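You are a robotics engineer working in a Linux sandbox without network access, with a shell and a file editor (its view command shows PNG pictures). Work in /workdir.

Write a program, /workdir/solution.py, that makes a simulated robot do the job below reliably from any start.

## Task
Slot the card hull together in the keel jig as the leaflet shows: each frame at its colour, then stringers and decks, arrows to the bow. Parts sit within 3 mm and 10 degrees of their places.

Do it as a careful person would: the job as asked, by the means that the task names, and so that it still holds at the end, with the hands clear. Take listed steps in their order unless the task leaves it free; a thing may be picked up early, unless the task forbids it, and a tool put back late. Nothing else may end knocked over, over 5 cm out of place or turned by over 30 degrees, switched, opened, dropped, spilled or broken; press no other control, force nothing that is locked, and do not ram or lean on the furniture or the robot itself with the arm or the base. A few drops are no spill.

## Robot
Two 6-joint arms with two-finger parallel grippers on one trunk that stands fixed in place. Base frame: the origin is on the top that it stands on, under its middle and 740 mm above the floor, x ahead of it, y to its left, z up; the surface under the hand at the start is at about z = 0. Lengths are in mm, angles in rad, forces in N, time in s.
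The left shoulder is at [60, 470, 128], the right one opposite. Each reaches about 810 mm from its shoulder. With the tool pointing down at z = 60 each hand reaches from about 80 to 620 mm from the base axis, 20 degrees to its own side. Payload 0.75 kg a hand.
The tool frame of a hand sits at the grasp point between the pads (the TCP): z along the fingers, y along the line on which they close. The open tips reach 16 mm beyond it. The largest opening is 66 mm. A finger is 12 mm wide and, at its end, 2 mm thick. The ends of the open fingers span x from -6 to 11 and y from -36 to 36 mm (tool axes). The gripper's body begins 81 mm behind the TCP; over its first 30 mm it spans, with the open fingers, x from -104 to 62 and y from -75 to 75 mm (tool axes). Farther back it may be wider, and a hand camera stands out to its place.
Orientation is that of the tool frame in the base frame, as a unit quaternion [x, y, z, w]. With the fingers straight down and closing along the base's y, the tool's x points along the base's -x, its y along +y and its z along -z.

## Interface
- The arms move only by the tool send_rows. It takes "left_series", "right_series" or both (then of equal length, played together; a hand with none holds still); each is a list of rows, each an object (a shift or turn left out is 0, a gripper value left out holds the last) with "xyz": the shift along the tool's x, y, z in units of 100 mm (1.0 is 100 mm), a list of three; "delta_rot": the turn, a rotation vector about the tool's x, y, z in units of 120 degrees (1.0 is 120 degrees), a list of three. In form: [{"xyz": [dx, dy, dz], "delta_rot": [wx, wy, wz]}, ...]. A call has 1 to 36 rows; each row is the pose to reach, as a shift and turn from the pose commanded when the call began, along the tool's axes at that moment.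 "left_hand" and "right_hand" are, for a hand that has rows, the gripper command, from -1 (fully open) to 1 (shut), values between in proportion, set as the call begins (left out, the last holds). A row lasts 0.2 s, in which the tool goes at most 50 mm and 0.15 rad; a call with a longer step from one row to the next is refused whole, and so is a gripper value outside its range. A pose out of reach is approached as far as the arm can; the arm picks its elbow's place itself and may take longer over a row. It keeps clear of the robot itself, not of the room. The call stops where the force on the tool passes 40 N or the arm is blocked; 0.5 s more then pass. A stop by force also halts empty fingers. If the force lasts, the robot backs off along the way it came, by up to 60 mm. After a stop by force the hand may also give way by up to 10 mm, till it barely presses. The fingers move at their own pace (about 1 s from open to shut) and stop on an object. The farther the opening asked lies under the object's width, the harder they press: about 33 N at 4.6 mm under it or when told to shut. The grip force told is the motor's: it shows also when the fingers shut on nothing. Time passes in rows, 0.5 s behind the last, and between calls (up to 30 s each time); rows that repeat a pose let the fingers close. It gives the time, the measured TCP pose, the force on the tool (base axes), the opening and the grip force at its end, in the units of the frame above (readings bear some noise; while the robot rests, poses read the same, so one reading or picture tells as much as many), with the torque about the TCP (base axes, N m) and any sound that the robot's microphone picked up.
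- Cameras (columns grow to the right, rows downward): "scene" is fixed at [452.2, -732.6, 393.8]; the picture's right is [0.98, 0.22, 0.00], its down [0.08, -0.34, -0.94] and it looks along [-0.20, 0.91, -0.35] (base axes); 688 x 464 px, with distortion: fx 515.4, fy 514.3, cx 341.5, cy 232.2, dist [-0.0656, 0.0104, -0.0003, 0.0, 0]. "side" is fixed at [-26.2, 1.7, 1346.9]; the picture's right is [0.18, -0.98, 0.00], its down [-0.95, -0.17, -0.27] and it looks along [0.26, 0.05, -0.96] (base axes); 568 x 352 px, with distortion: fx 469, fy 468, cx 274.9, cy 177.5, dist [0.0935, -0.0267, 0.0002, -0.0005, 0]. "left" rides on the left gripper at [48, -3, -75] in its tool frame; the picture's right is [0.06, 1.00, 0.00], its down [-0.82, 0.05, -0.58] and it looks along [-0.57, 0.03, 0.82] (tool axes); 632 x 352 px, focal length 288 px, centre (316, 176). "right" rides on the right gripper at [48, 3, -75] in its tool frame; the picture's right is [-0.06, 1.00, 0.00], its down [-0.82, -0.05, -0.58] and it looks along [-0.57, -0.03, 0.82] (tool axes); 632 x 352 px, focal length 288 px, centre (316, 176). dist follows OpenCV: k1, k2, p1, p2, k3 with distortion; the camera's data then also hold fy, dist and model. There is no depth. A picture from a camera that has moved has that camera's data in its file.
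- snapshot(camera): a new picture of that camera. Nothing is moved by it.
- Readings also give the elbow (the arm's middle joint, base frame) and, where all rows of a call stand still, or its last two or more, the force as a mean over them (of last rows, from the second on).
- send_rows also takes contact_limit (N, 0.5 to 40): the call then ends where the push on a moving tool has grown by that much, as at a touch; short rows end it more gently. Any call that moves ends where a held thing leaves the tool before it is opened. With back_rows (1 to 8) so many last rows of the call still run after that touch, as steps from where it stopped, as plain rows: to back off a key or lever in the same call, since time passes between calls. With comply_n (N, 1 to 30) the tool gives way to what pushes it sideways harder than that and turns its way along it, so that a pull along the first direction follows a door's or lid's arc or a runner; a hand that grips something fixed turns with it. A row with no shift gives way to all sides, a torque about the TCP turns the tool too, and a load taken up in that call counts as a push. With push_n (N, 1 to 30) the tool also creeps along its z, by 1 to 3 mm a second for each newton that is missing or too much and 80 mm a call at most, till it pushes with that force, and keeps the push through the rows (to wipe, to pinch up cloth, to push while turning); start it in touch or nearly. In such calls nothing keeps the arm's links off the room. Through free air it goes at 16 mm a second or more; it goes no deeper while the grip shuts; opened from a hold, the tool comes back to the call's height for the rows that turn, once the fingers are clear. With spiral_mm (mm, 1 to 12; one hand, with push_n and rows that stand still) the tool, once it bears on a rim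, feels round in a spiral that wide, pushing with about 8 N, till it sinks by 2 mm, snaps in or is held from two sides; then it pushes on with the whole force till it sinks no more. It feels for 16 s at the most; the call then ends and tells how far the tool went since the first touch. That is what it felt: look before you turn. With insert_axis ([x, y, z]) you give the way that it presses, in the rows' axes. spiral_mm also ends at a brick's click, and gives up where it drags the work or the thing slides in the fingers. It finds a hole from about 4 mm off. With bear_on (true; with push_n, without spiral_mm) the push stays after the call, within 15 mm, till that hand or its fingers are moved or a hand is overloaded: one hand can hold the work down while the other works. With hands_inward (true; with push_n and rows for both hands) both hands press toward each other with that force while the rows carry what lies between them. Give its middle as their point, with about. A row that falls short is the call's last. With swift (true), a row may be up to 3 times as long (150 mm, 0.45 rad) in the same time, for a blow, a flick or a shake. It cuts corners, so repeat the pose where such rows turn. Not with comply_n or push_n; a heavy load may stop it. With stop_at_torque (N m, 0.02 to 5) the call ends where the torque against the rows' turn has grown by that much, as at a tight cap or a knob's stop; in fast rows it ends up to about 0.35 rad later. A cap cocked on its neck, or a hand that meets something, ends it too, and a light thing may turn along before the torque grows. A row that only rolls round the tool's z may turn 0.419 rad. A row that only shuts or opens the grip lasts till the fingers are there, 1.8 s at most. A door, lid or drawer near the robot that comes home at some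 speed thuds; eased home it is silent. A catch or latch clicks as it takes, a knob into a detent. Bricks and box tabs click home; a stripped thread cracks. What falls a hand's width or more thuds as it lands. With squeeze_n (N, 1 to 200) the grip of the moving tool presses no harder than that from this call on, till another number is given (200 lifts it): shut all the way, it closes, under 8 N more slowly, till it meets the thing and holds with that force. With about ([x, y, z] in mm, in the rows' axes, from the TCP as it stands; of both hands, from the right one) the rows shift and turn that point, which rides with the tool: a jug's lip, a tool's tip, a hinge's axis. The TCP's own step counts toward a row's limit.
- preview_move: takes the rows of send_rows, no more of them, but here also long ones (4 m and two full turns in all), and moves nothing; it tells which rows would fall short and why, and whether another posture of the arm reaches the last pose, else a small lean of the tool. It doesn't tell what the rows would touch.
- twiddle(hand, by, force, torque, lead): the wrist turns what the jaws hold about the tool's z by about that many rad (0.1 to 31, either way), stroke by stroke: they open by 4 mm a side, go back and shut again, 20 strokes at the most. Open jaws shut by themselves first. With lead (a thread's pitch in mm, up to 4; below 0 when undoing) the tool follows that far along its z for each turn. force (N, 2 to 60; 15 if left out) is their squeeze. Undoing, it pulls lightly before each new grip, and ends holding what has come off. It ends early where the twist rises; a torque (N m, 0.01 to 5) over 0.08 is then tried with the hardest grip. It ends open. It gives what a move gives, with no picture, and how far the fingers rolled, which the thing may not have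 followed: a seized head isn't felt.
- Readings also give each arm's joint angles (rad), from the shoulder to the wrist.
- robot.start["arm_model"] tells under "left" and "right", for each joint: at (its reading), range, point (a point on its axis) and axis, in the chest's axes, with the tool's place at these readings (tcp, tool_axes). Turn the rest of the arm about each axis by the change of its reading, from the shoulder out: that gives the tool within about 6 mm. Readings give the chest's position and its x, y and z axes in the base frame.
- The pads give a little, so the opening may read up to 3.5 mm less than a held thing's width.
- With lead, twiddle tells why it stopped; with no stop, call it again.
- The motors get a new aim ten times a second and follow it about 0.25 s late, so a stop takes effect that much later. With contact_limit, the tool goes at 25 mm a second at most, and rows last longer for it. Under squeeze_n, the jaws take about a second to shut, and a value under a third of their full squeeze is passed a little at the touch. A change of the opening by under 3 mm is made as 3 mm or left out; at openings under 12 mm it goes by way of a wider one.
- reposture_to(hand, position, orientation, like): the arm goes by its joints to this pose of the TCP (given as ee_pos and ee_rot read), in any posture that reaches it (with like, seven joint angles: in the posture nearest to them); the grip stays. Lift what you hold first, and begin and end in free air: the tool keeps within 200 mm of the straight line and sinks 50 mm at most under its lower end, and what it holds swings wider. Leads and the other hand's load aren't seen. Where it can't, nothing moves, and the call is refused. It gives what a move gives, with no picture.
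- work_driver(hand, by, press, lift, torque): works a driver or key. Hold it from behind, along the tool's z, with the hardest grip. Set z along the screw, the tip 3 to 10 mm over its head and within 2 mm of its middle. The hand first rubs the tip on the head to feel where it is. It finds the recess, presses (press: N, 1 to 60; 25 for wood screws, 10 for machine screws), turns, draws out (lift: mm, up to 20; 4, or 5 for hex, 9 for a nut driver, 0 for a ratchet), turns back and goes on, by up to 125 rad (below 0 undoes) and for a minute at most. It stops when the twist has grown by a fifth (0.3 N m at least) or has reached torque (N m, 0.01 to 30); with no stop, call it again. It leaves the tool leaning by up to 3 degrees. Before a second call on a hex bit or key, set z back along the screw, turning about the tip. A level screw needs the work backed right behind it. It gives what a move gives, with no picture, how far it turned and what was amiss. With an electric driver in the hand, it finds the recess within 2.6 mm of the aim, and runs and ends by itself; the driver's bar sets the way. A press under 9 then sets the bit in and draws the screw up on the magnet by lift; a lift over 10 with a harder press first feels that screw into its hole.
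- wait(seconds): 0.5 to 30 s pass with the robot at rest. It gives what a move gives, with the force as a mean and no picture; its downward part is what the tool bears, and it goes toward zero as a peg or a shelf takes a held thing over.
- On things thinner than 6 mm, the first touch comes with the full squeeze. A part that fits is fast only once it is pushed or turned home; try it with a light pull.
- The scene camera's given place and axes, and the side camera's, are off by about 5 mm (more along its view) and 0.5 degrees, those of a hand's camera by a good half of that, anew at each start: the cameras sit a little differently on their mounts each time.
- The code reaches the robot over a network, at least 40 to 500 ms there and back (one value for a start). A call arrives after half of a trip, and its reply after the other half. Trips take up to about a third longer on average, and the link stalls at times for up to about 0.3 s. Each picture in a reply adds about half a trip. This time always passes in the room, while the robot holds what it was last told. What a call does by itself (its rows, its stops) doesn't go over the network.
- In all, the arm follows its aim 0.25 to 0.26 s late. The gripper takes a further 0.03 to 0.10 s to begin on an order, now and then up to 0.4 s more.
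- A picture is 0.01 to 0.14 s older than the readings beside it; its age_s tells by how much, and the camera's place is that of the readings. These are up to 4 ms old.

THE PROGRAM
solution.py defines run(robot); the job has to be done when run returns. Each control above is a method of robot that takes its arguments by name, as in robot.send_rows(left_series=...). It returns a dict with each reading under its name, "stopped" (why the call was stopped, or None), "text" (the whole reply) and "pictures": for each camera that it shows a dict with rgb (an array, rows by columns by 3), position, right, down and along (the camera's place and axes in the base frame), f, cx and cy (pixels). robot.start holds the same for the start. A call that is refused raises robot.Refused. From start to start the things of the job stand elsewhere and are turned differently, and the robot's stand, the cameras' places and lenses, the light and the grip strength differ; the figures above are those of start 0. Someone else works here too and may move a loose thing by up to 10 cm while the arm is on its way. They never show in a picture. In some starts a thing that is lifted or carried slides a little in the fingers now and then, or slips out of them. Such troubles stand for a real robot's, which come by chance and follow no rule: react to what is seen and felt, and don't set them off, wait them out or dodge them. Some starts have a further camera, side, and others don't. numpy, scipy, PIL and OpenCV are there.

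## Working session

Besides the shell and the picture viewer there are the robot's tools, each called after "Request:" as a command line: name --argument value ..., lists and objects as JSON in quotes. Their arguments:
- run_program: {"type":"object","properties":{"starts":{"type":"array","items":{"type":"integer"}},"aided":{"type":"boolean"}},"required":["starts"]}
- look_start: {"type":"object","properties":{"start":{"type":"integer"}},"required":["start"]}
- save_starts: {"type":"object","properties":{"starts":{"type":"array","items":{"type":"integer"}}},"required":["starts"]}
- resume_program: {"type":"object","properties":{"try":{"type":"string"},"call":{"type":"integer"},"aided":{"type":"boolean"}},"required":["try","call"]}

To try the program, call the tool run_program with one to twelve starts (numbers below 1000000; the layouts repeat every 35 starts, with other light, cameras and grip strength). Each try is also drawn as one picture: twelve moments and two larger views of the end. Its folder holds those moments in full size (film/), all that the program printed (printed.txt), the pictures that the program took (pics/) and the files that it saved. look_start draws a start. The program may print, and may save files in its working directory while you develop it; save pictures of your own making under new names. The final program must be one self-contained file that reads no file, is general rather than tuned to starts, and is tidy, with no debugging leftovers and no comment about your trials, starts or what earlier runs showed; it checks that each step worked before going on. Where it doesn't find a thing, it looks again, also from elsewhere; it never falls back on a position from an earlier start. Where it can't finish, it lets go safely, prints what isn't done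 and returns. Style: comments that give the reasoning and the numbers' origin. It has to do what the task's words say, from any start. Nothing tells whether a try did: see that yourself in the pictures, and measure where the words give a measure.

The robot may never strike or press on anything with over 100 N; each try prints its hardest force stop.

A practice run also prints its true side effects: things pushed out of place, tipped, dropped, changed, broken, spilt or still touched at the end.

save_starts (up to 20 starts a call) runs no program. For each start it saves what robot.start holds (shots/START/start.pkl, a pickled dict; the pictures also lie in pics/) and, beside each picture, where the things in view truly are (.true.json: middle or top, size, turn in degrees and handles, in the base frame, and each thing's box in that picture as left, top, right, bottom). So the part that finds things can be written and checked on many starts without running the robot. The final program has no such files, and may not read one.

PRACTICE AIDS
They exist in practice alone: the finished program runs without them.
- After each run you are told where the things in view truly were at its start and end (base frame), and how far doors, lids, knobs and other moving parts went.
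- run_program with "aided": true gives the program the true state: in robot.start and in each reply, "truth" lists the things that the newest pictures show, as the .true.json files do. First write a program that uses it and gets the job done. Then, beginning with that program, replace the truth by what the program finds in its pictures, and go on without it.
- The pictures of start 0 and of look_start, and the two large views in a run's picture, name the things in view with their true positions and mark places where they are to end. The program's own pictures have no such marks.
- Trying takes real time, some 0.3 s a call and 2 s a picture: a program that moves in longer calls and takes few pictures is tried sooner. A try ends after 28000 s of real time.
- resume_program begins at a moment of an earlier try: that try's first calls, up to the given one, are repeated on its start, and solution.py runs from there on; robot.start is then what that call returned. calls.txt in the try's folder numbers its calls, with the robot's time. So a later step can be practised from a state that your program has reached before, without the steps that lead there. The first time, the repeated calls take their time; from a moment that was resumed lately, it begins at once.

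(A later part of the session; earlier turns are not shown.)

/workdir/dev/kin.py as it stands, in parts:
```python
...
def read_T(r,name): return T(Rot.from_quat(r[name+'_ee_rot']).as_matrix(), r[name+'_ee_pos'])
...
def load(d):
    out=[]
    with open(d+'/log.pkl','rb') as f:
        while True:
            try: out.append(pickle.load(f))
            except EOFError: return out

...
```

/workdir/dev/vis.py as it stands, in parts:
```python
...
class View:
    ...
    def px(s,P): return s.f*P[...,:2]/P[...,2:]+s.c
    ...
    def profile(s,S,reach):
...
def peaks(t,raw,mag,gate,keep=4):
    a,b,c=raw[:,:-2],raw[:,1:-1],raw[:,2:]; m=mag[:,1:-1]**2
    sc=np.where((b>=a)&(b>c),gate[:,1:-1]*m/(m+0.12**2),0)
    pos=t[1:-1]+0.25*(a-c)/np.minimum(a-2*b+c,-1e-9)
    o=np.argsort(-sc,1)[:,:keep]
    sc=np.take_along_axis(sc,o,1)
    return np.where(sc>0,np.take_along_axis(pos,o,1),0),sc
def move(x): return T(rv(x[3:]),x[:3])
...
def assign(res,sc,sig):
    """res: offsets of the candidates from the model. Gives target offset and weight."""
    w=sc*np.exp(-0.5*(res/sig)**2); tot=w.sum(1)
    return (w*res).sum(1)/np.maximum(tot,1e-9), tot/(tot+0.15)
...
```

View /workdir/v/a.png

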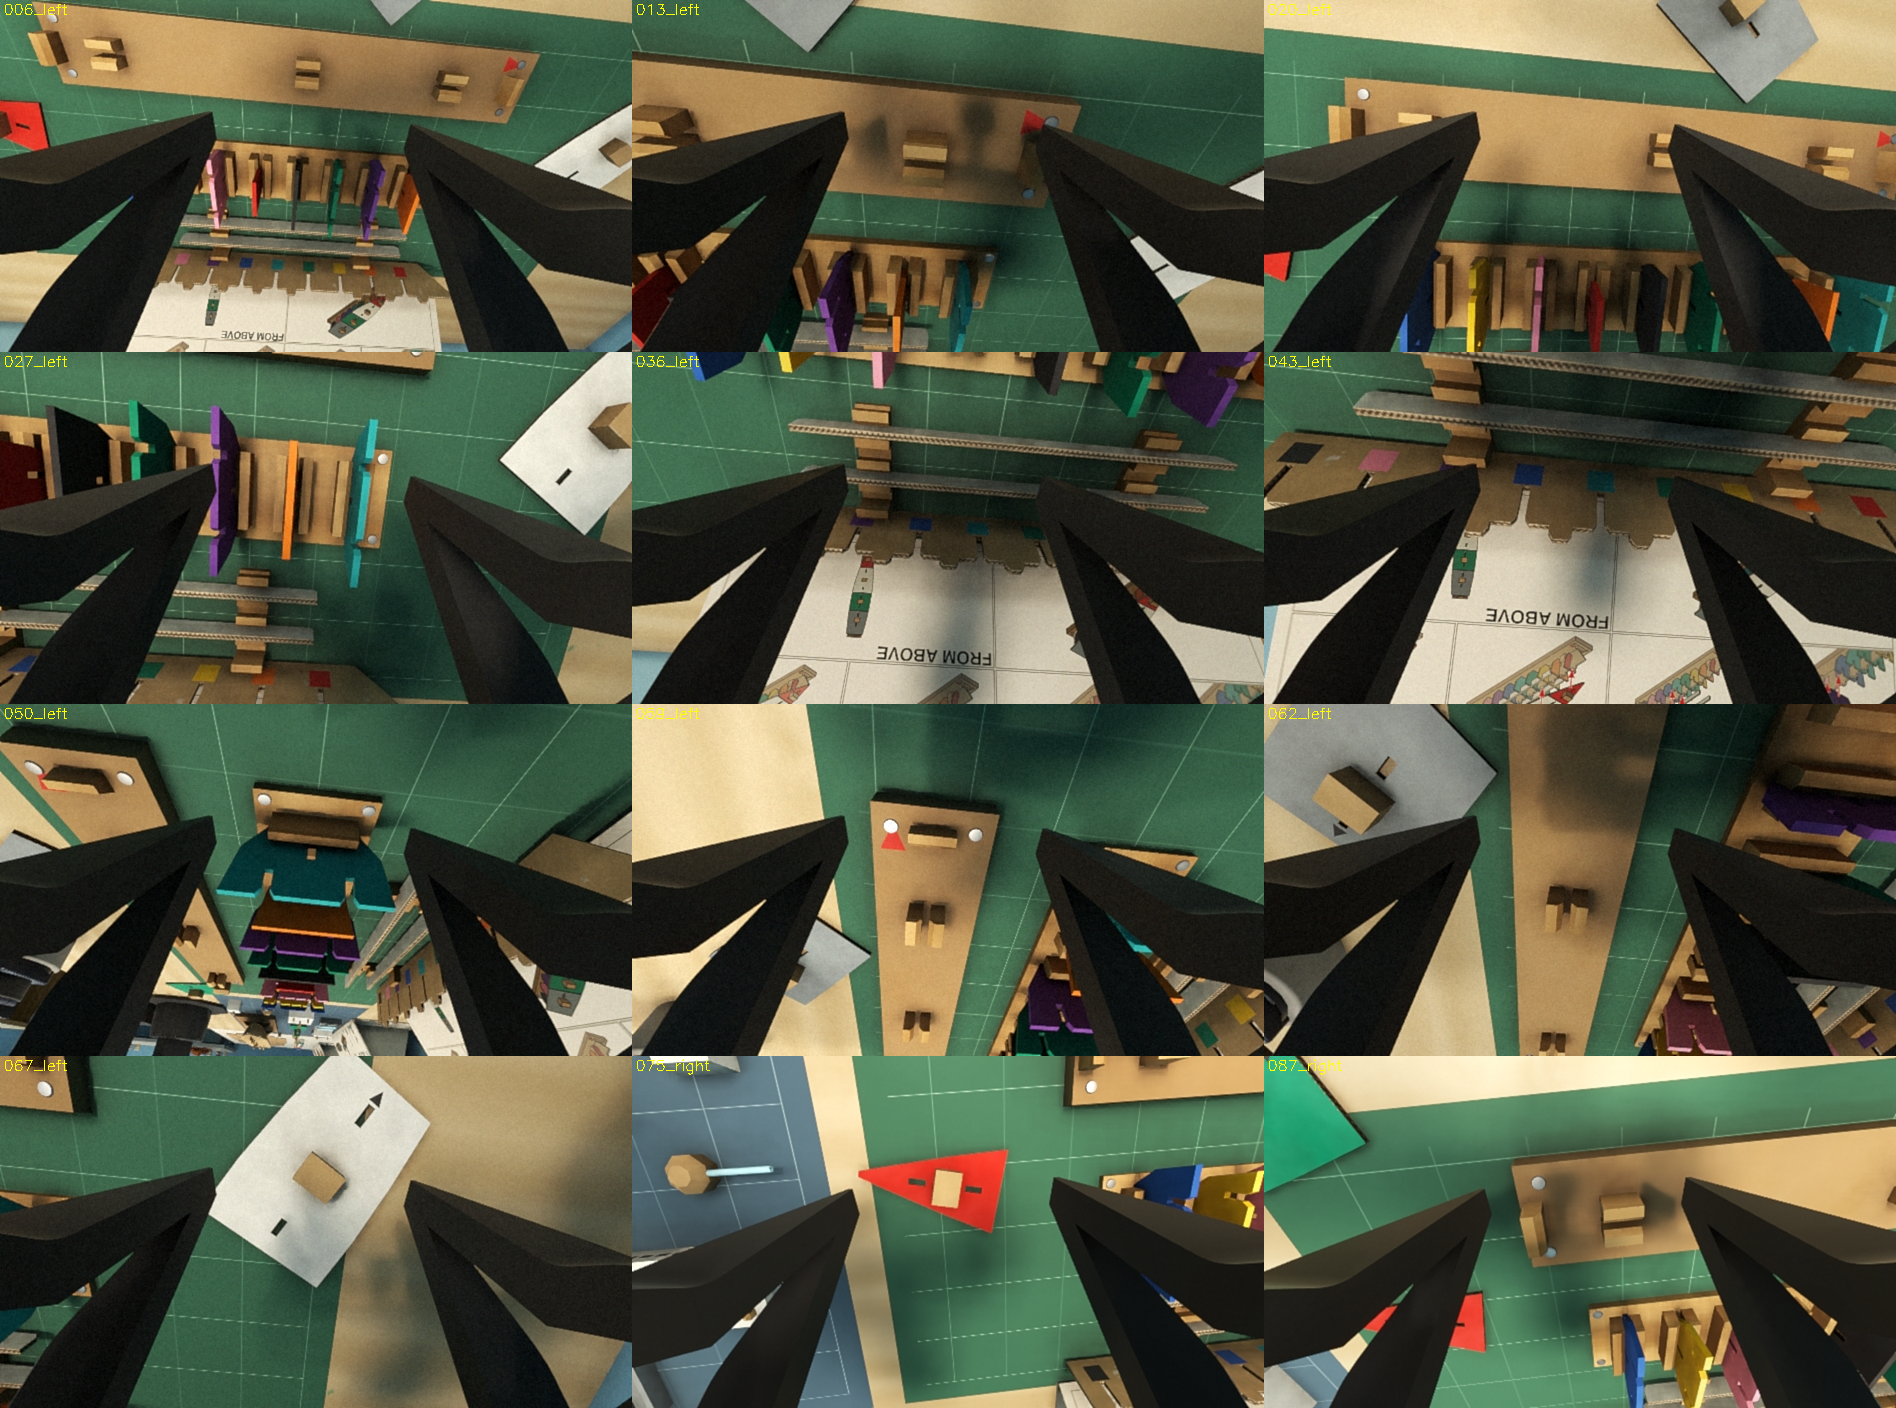

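```bash
cd /workdir/dev; cat > t1.py <<'E'
from par import *; from kin import *
st,D=pickle.load(open('../g/all.pkl','rb'))
ims=[]
for i in (34,43,44,45,46):
    im=D[i][1]['rgb'][:,:,::-1].astype(np.float32)
    g=np.clip((im/255)**0.5*300,0,255).astype(np.uint8); ims.append(g)
    print(D[i][0],D[i][2]['right_opening'])
ims.append(np.zeros_like(ims[0]))
cv2.imwrite('../v/a.png',cv2.resize(np.vstack([np.hstack(ims[i:i+2]) for i in (0,2,4)]),None,fx=1.5,fy=1.5,interpolation=cv2.INTER_CUBIC))
print(st['arm_model']['left']['range'], st['arm_model']['left']['axis'], st['arm_model']['left']['point'])
print({k:v for k,v in st['pictures']['scene'].items() if k!='rgb'})
E
python t1.py
```

```text
right 66.0
right 33.0
right 16.9
right 5.9
right 0.0
[[-3.05433, 3.05433], [-1.81514, 1.22173], [0.0, 0.0], [0.03491, 3.10669], [-3.05433, 3.05433], [-1.8326, 2.19911], [-3.05433, 3.05433]] [[0.0, 0.0, -1.0], [0.7774, 0.629, 0.0], [0.0, 0.0, 0.0], [0.7774, 0.629, 0.0], [-0.6195, 0.7657, -0.1732], [0.7775, 0.6288, -0.0012], [0.0085, -0.0086, 0.9999]] [[60.0, 470.0, -48.0], [60.0, 470.0, 0.0], [60.0, 470.0, 0.0], [140.5, 370.6, 277.9], [264.4, 217.4, 312.5], [326.3, 140.9, 329.8], [325.4, 141.8, 225.1]]
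{'position': array([ 475.8, -736.9,  427.7]), 'right': array([0.9426, 0.334 , 0.    ]), 'down': array([ 0.131 , -0.3696, -0.9199]), 'along': array([-0.3073,  0.8671, -0.3921]), 'f': 502.4, 'cx': 341.5, 'cy': 232.2, 'fy': 501.3, 'dist': array([-0.0656,  0.0104, -0.0003,  0.    ,  0.    ]), 'model': 'radial', 'age_s': 0.1}
```

View /workdir/v/a.png

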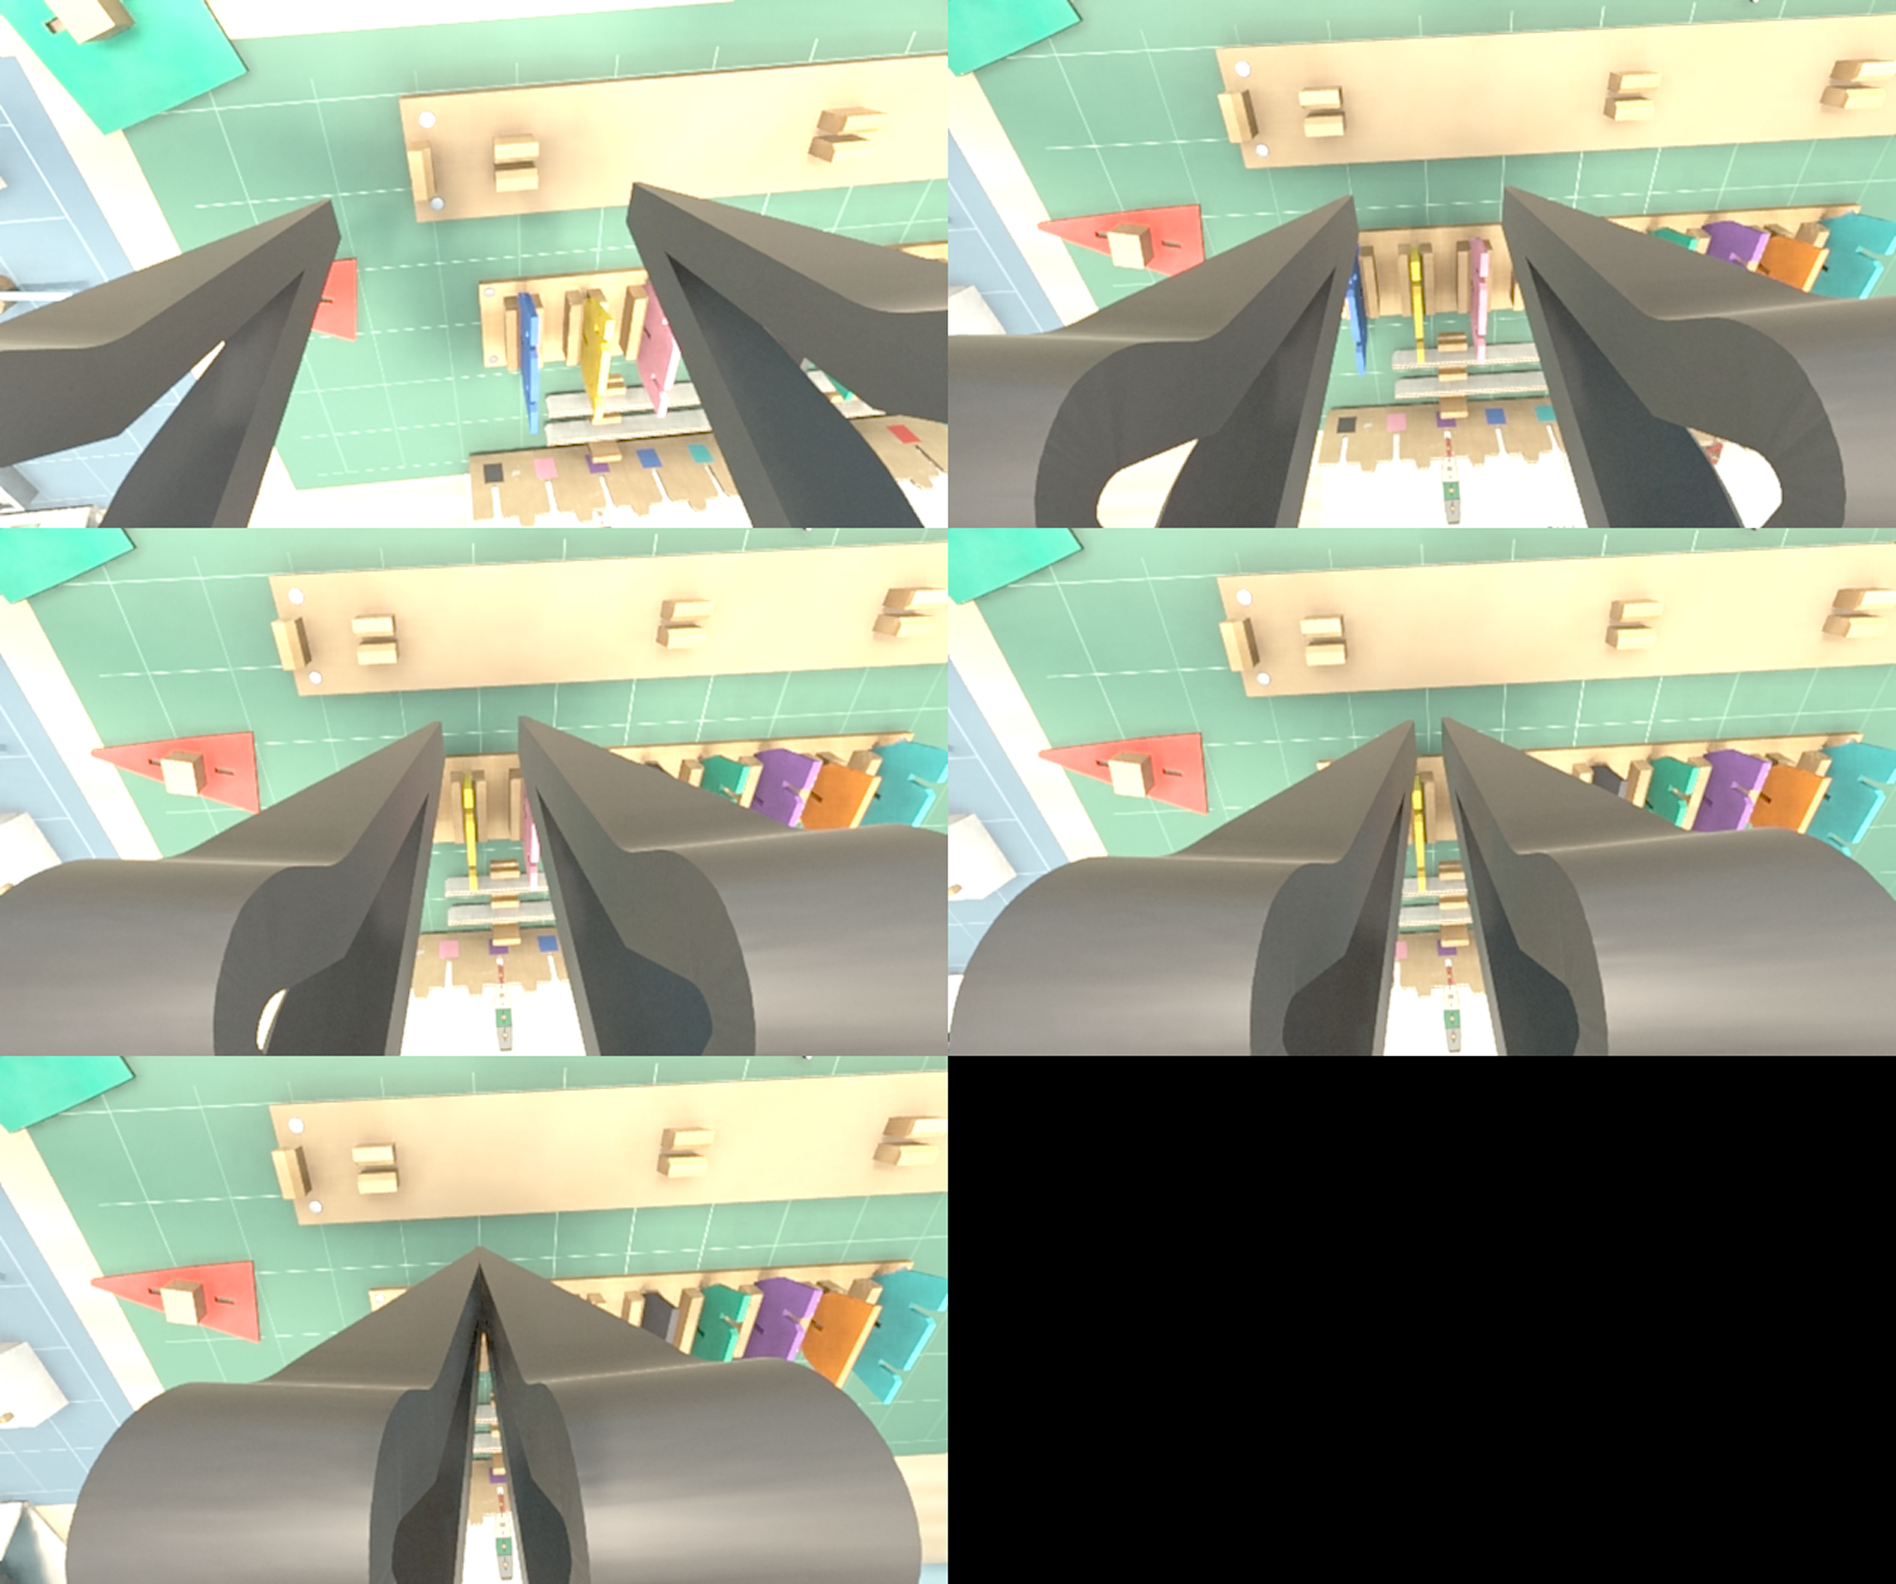

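```bash
cd /workdir/dev; cat > fing3.py <<'E'
from par import *; from kin import *
np.set_printoptions(suppress=True,linewidth=200,precision=2)
st,D=pickle.load(open('../g/all.pkl','rb'))
def mount(r,c,p): return inv(read_T(r,c))@View(p).read
starts=[pickle.load(open(f'../shots/{s}/start.pkl','rb')) for s in range(35)]
MN={}
for c in('left','right'):
    Ms=[mount(r,c,r['pictures'][c]) for r in starts]; MN[c]=T(Rot.from_matrix([m[:3,:3] for m in Ms]).mean().as_matrix(),np.mean([m[:3,3] for m in Ms],0))
    print(c,np.std([m[:3,3] for m in Ms],0),np.std([lg(MN[c][:3,:3].T@m[:3,:3]) for m in Ms],0)*1000,[r['pictures'][c]['f'] for r in starts[:12]],[r[c+'_opening'] for r in starts[:12]])
def lines(x): return [((x[0],x[1],x[2]),(x[3],x[4],-43)),((x[5],0,x[6]),(x[7],0,x[6])),((x[7],0,x[6]),(x[8],x[9],-45))]
x0=np.array([5.8,1,10.9,17.8,23,5.8,11,-4.1,-15,3.])
def geom(x,c,v,o,t):
    U=[];N=[];M=MN[c]@move(np.r_[t[:3],t[3:]/200])
    for k in(-1,1):
        for (a,b),fr,sg in zip(lines(x),(np.linspace(.03,.75,25),np.linspace(.15,.85,5),np.linspace(.03,.8,25)),(1,-1,-1)):
            P=np.array(a)+fr[:,None]*(np.array(b)-a); P[:,1]=k*(P[:,1]+o/2); u=v.px((P-M[:3,3])@M[:3,:3]); d=u[-1]-u[0]; d/=np.linalg.norm(d)
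            U.append(u); N.append(np.tile(np.array([d[1],-d[0]])*k*sg,(len(u),1)))
    return np.vstack(U),np.vstack(N)
ims=[]
for s in (0,1,2,3,4,5):
  for c in ('left','right'):
    v=View(starts[s]['pictures'][c]); u,n=geom(x0,c,v,66,np.zeros(6)); im=np.ascontiguousarray(np.clip((v.rgb[:,:,::-1]/255)**.6*280,0,255).astype(np.uint8))
    for a,b in zip(u,n): cv2.line(im,tuple(np.round(a).astype(int)),tuple(np.round(a+4*b).astype(int)),(255,0,255)); cv2.circle(im,tuple(np.round(a).astype(int)),1,(0,0,255))
    ims.append(im)
cv2.imwrite('../v/a.png',np.vstack([np.hstack(ims[i:i+3]) for i in range(0,12,3)]))
E
python fing3.py
```

```text
left [0.61 0.59 0.24] [1.38 1.34 1.26] [287.5, 287.5, 287.5, 287.5, 287.5, 287.5, 287.5, 287.5, 287.5, 287.5, 287.5, 287.5] [65.9, 66.0, 65.9, 66.1, 66.0, 65.9, 66.0, 66.0, 66.1, 66.0, 66.0, 66.0]
right [0.3  0.29 0.17] [1.43 1.15 1.08] [287.5, 287.5, 287.5, 287.5, 287.5, 287.5, 287.5, 287.5, 287.5, 287.5, 287.5, 287.5] [65.9, 66.0, 65.9, 66.1, 66.0, 65.9, 66.0, 66.0, 66.1, 66.0, 66.0, 66.0]
```

View /workdir/v/a.png

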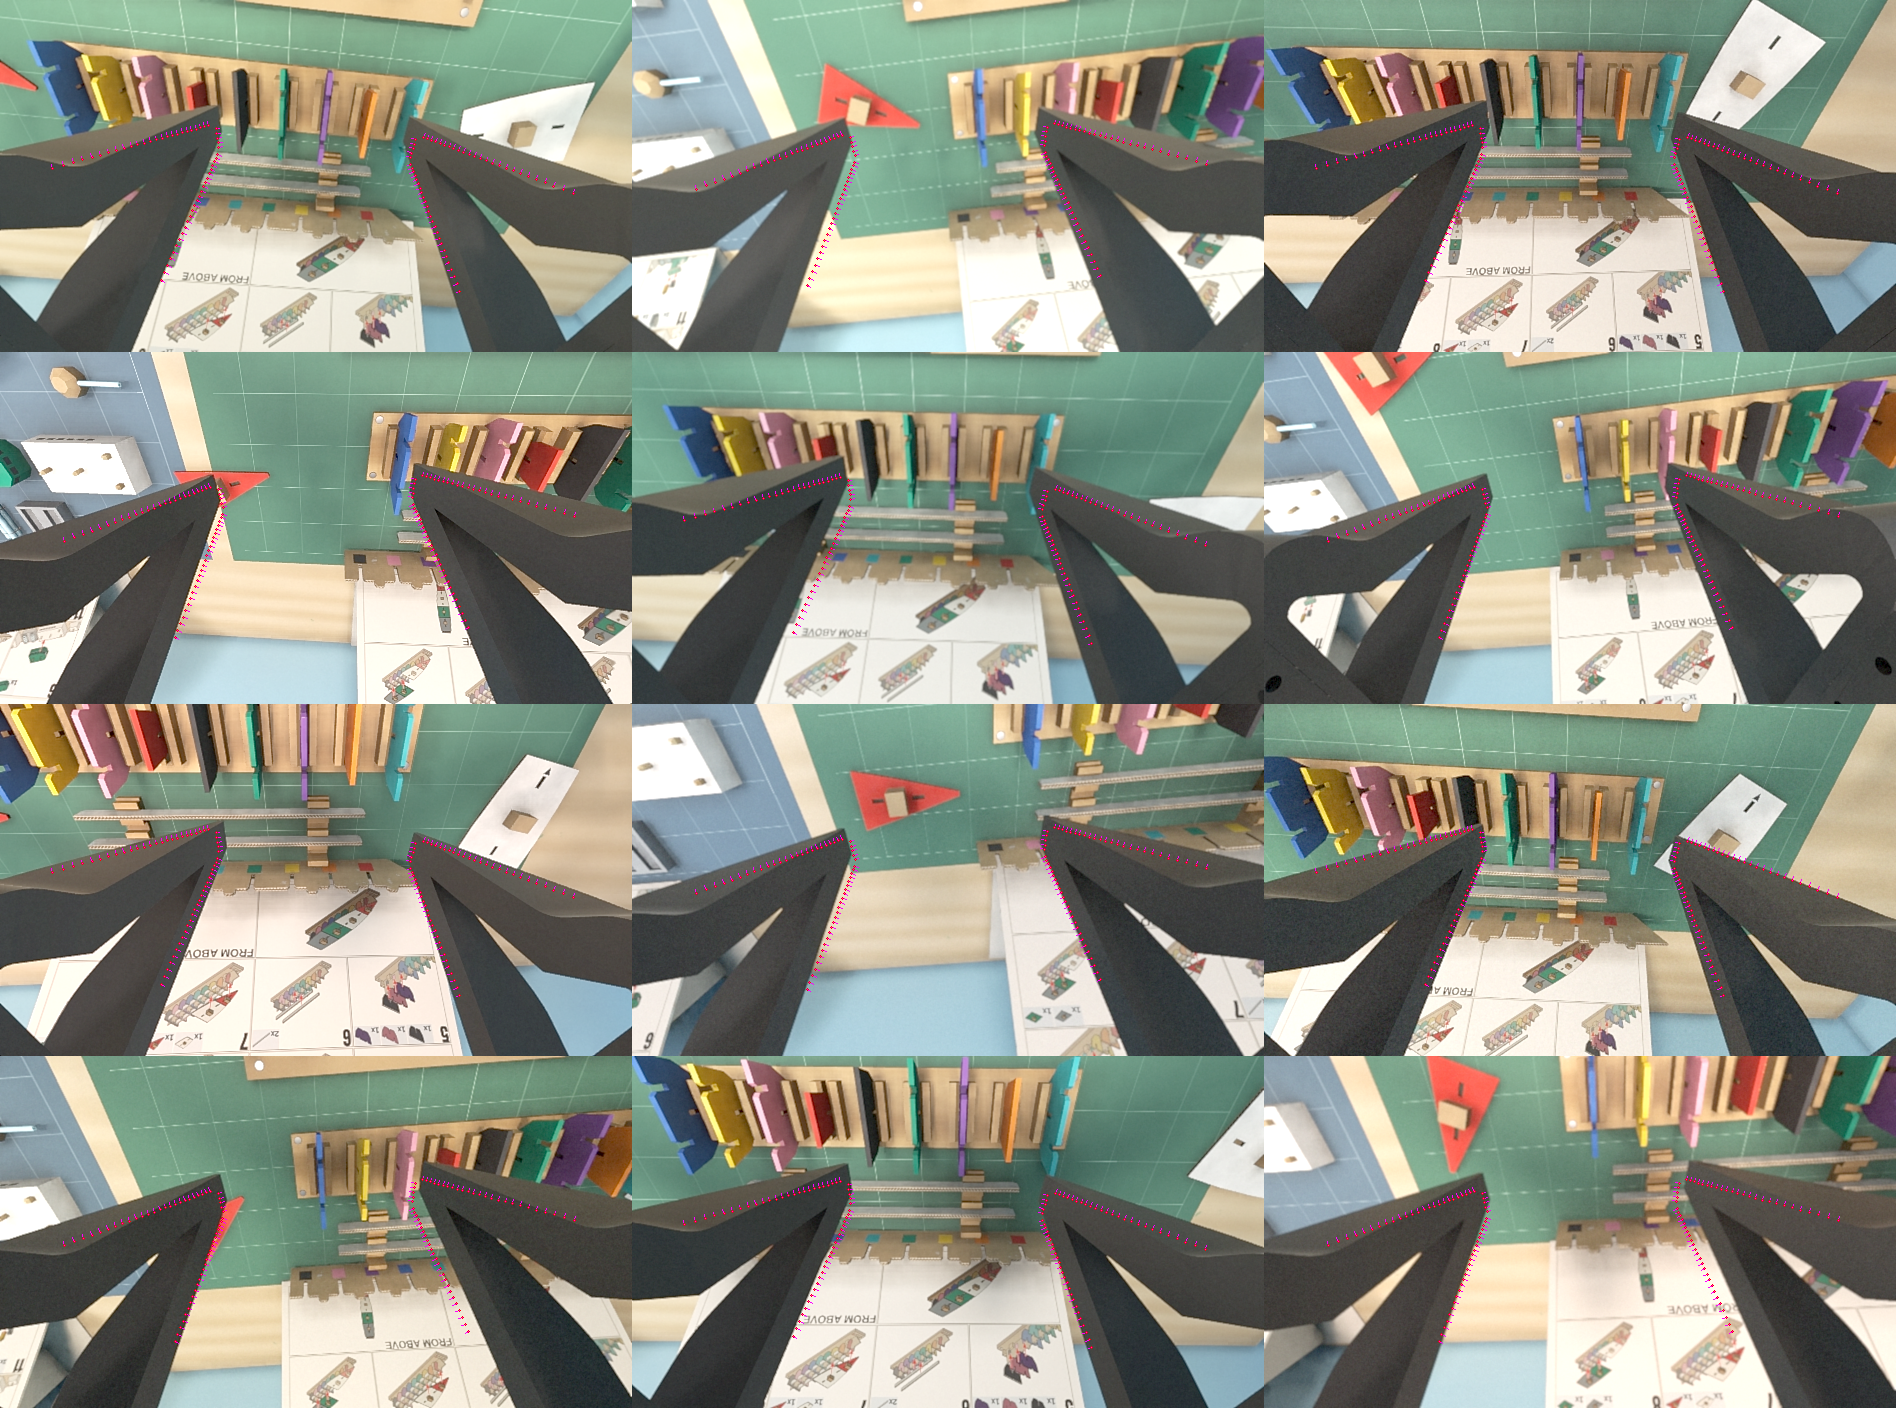

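```bash
cd /workdir/dev; cat > fing3.py <<'E'
from par import *; from kin import *
np.set_printoptions(suppress=True,linewidth=200,precision=2)
st,D=pickle.load(open('../g/all.pkl','rb'))
def mount(r,c,p): return inv(read_T(r,c))@View(p).read
starts=[pickle.load(open(f'../shots/{s}/start.pkl','rb')) for s in range(35)]
MN={}
for c in('left','right'):
    Ms=[mount(r,c,r['pictures'][c]) for r in starts]; MN[c]=T(Rot.from_matrix([m[:3,:3] for m in Ms]).mean().as_matrix(),np.mean([m[:3,3] for m in Ms],0))
def lines(x): return [((x[3],x[4],-43),(x[0],x[1],x[2])),((x[5],0,x[6]),(x[7],0,x[6])),((x[7],0,x[6]),(x[8],x[9],-45))]
x0=np.array([5.8,1,10.9,17.8,23,5.8,11,-4.1,-15,3.])
def pts(x,o):
    out=[]
    for k in(-1,1):
        for (a,b),fr in zip(lines(x),(np.linspace(.25,.97,25),np.linspace(.2,.8,5),np.linspace(.03,.8,25))):
            P=np.array(a)+fr[:,None]*(np.array(b)-a); P[:,1]=k*(P[:,1]+o/2); out.append((k,P))
    return out
def geom(x,c,v,o,t):
    U=[];N=[];M=MN[c]@move(np.r_[t[:3],t[3:]/200])
    for k,P in pts(x,o):
        u=v.px((P-M[:3,3])@M[:3,:3]); d=u[-1]-u[0]; d/=np.linalg.norm(d)
        U.append(u); N.append(np.tile(-np.array([d[1],-d[0]])*k,(len(u),1)))
    return np.vstack(U),np.vstack(N)
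data=[(c,View(r['pictures'][c]),66,2*i+(c=='right')) for i,r in enumerate(starts) for c in('left','right')]+[('right',View(D[i][1]),o,70) for i,o in((32,66),(34,66),(43,33),(44,16.9),(45,5.9))]
ts=np.zeros((71,6)); x=x0.copy()
def search(c,v,o,x):
    L=cv2.GaussianBlur(np.log(v.img.max(2)+15),(0,0),1.5); gx,gy=cv2.Sobel(L,-1,1,0)/8,cv2.Sobel(L,-1,0,1)/8
    u,n=geom(x,c,v,o,np.zeros(6)); P=(np.vstack([p for k,p in pts(x,o)])-MN[c][:3,3])@MN[c][:3,:3]
    G=np.stack(np.meshgrid(np.arange(-8,8.1,.7),np.arange(-8,8.1,.7),np.arange(-14,14.1,1.4)),-1).reshape(-1,3)
    U=v.px(P[None]-G[:,None]).astype(np.float32)
    s=np.tanh((cv2.remap(gx,U,None,1)*n[:,0]+cv2.remap(gy,U,None,1)*n[:,1])/0.08).mean(1)
    return G[s.argmax()],s.max()
for outer in range(2):
  for c,v,o,k in data[:71]:
    g,s=search(c,v,o,x); ts[k]=np.r_[g,0,0,0]
  for rnd,(reach,sig) in enumerate([(8,4),(6,3),(6,2),(4,1),(3,1),(3,.7),(3,.7)]):
    H=np.zeros((10+426,)*2); g=np.zeros(436); tot=[]
    for c,v,o,k in data:
        u,n=geom(x,c,v,o,ts[k]); ok=((u>4)&(u<(628,348))).all(1); S=dict(u=u,n=n,step=np.tile([2.,0,0],(len(u),1)),pa=np.array(['a']*len(u)),pb=np.array(['b']*len(u)))
        pos,sc=peaks(*v.profile(S,reach)); r,w=assign(pos,sc,sig); w*=ok/(1+(r/sig)**2)
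        J=np.zeros((len(u),436))
        for j in range(10): J[:,j]=np.sum((geom(x+np.eye(10)[j]*.01,c,v,o,ts[k])[0]-u)*n,1)/.01
        for j in range(6): J[:,10+6*k+j]=np.sum((geom(x,c,v,o,ts[k]+np.eye(6)[j]*.01)[0]-u)*n,1)/.01
        H+=J.T@(J*w[:,None]); g+=J.T@(w*r); tot.append((w.sum(),ok.sum(),w@r**2))
    pr=np.r_[[1/20**2]*10,np.tile([1/2**2,1/2**2,1/4**2]+[1/1.**2]*3,71)]; d=np.linalg.solve(H+np.diag(pr),g-pr*np.r_[x-x0,ts.ravel()]); x+=d[:10]; ts+=d[10:].reshape(-1,6)
    t=np.sum(tot,0); print(x,t[0]/t[1],np.sqrt(t[2]/t[0]))
print(ts[:70:2].mean(0),ts[1:70:2].mean(0),ts[:70].std(0),np.abs(ts).max(0),ts[70],ts[27],ts[26])
print(np.round([a/b for a,b,_ in tot],2))
print(ts[:20])
ims=[]
for c,v,o,k in data[:9]+data[-3:]:
    u,n=geom(x,c,v,o,ts[k]); im=np.ascontiguousarray(np.clip((v.rgb[:,:,::-1]/255)**.6*280,0,255).astype(np.uint8))
    for a,b in zip(u,n): cv2.line(im,tuple(np.round(a).astype(int)),tuple(np.round(a+4*b).astype(int)),(255,0,255))
    ims.append(im)
cv2.imwrite('../v/a.png',np.vstack([np.hstack(ims[i:i+3]) for i in range(0,12,3)]))
E
time python fing3.py
```

```text
[  8.35   3.6   13.29  20.83  26.83   5.8   16.47  -1.77 -19.37   4.73] 0.7566714174009188 1.4058942911598276
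[  8.48   4.05  13.16  20.59  26.86   5.8   16.05  -1.6  -22.43   5.69] 0.7803166469266598 0.8598621419539444
[  8.82   3.87  12.65  20.33  27.28   5.8   15.91  -1.56 -23.28   6.03] 0.812007144646015 0.38016965735293784
[  8.87   3.78  12.57  20.25  27.38   5.8   15.86  -1.54 -23.43   6.09] 0.7956125210447941 0.20997326293149943
[  8.88   3.77  12.57  20.24  27.39   5.8   15.85  -1.54 -23.45   6.11] 0.803803164648933 0.18262647275746036
[  8.87   3.78  12.58  20.24  27.37   5.8   15.84  -1.54 -23.45   6.11] 0.7842739045536615 0.15762245507460265
[  8.87   3.77  12.58  20.24  27.36   5.8   15.84  -1.54 -23.45   6.11] 0.7842101574788501 0.15723160601287312
[  8.53   4.03  13.2   20.46  27.15   5.8   15.91  -1.6  -23.84   6.32] 0.8061848582914161 0.9810544640673173
[  8.7    4.09  12.81  20.39  27.19   5.8   15.93  -1.57 -23.64   6.2 ] 0.8277284880335258 0.48054919360586745
[  8.84   3.91  12.61  20.28  27.36   5.8   15.89  -1.55 -23.43   6.09] 0.8222569754636669 0.3142594207431988
[  8.87   3.8   12.57  20.24  27.4    5.8   15.85  -1.54 -23.45   6.1 ] 0.7980744176141745 0.20373285716941095
[  8.88   3.77  12.56  20.24  27.4    5.8   15.85  -1.54 -23.46   6.11] 0.8042005896192456 0.18195268606113024
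[  8.87   3.78  12.58  20.24  27.37   5.8   15.84  -1.54 -23.45   6.11] 0.7842157069081899 0.1575207677160123
[  8.87   3.77  12.57  20.24  27.37   5.8   15.84  -1.54 -23.45   6.11] 0.7842751030788593 0.1571521101449715
[-0.13  0.7  -1.28 -0.14  0.3  -0.11] [ 0.57 -0.6   1.08  0.11 -0.26  0.26] [1.55 1.86 3.41 0.45 0.43 0.58] [4.14 4.59 8.66 0.94 1.04 1.57] [-1.21 -4.47  3.37  0.56 -0.83 -0.07] [-1.24 -4.59  3.38  0.18 -0.75 -0.01] [ 1.38 -0.64  0.83  0.01  0.66 -0.91]
[0.71 0.73 0.75 0.79 0.71 0.78 0.79 0.82 0.81 0.73 0.79 0.79 0.81 0.8  0.81 0.8  0.83 0.7  0.81 0.78 0.78 0.82 0.73 0.79 0.79 0.83 0.81 0.82 0.81 0.81 0.71 0.75 0.8  0.76 0.81 0.84 0.82 0.8  0.75
 0.8  0.78 0.77 0.75 0.78 0.79 0.8  0.83 0.78 0.81 0.81 0.72 0.83 0.79 0.79 0.72 0.76 0.79 0.81 0.8  0.84 0.81 0.81 0.75 0.79 0.82 0.8  0.78 0.8  0.8  0.8  0.8  0.8  0.75 0.71 0.72]
[[ 0.58  2.08 -2.63 -0.79  0.54  0.09]
 [ 2.31  0.82 -0.43 -0.38 -0.03 -0.87]
 [-0.63  3.97 -2.5  -0.14  0.37 -0.24]
 [ 0.77 -1.28  2.98 -0.06  0.17 -0.48]
 [ 2.42  2.61 -2.73 -0.86  1.04  0.45]
 [ 1.49  1.5  -6.8   0.75 -0.82  0.15]
 [-1.02 -1.65 -3.   -0.16  0.47 -0.47]
 [ 1.35 -1.33  2.77  0.34 -0.19  0.96]
 [ 0.36 -2.85 -2.21  0.08  0.31 -0.79]
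 [-1.59  0.54  4.3   0.69 -0.37  0.27]
 [ 0.63  0.52  0.28 -0.94 -0.11 -0.3 ]
 [-1.61  0.38  5.81  0.48 -0.45  0.26]
 [-0.41  2.54 -7.27  0.17  0.33  0.52]
 [-0.41  1.59 -0.55 -0.26 -0.33 -0.31]
 [-0.33  0.98 -4.42 -0.05  0.04 -0.48]
 [ 2.43  1.24  0.44 -0.7  -0.08  0.72]
 [ 1.09  2.4   1.53  0.07  0.81 -0.02]
 [ 0.79 -0.84  1.15  0.18 -0.08  1.39]
 [-1.68 -2.5   2.07  0.47  0.39 -0.05]
 [ 3.07  0.18  0.53 -0.13  0.16  0.48]]
real	0m13.258s
user	0m17.273s
sys	0m1.088s
```

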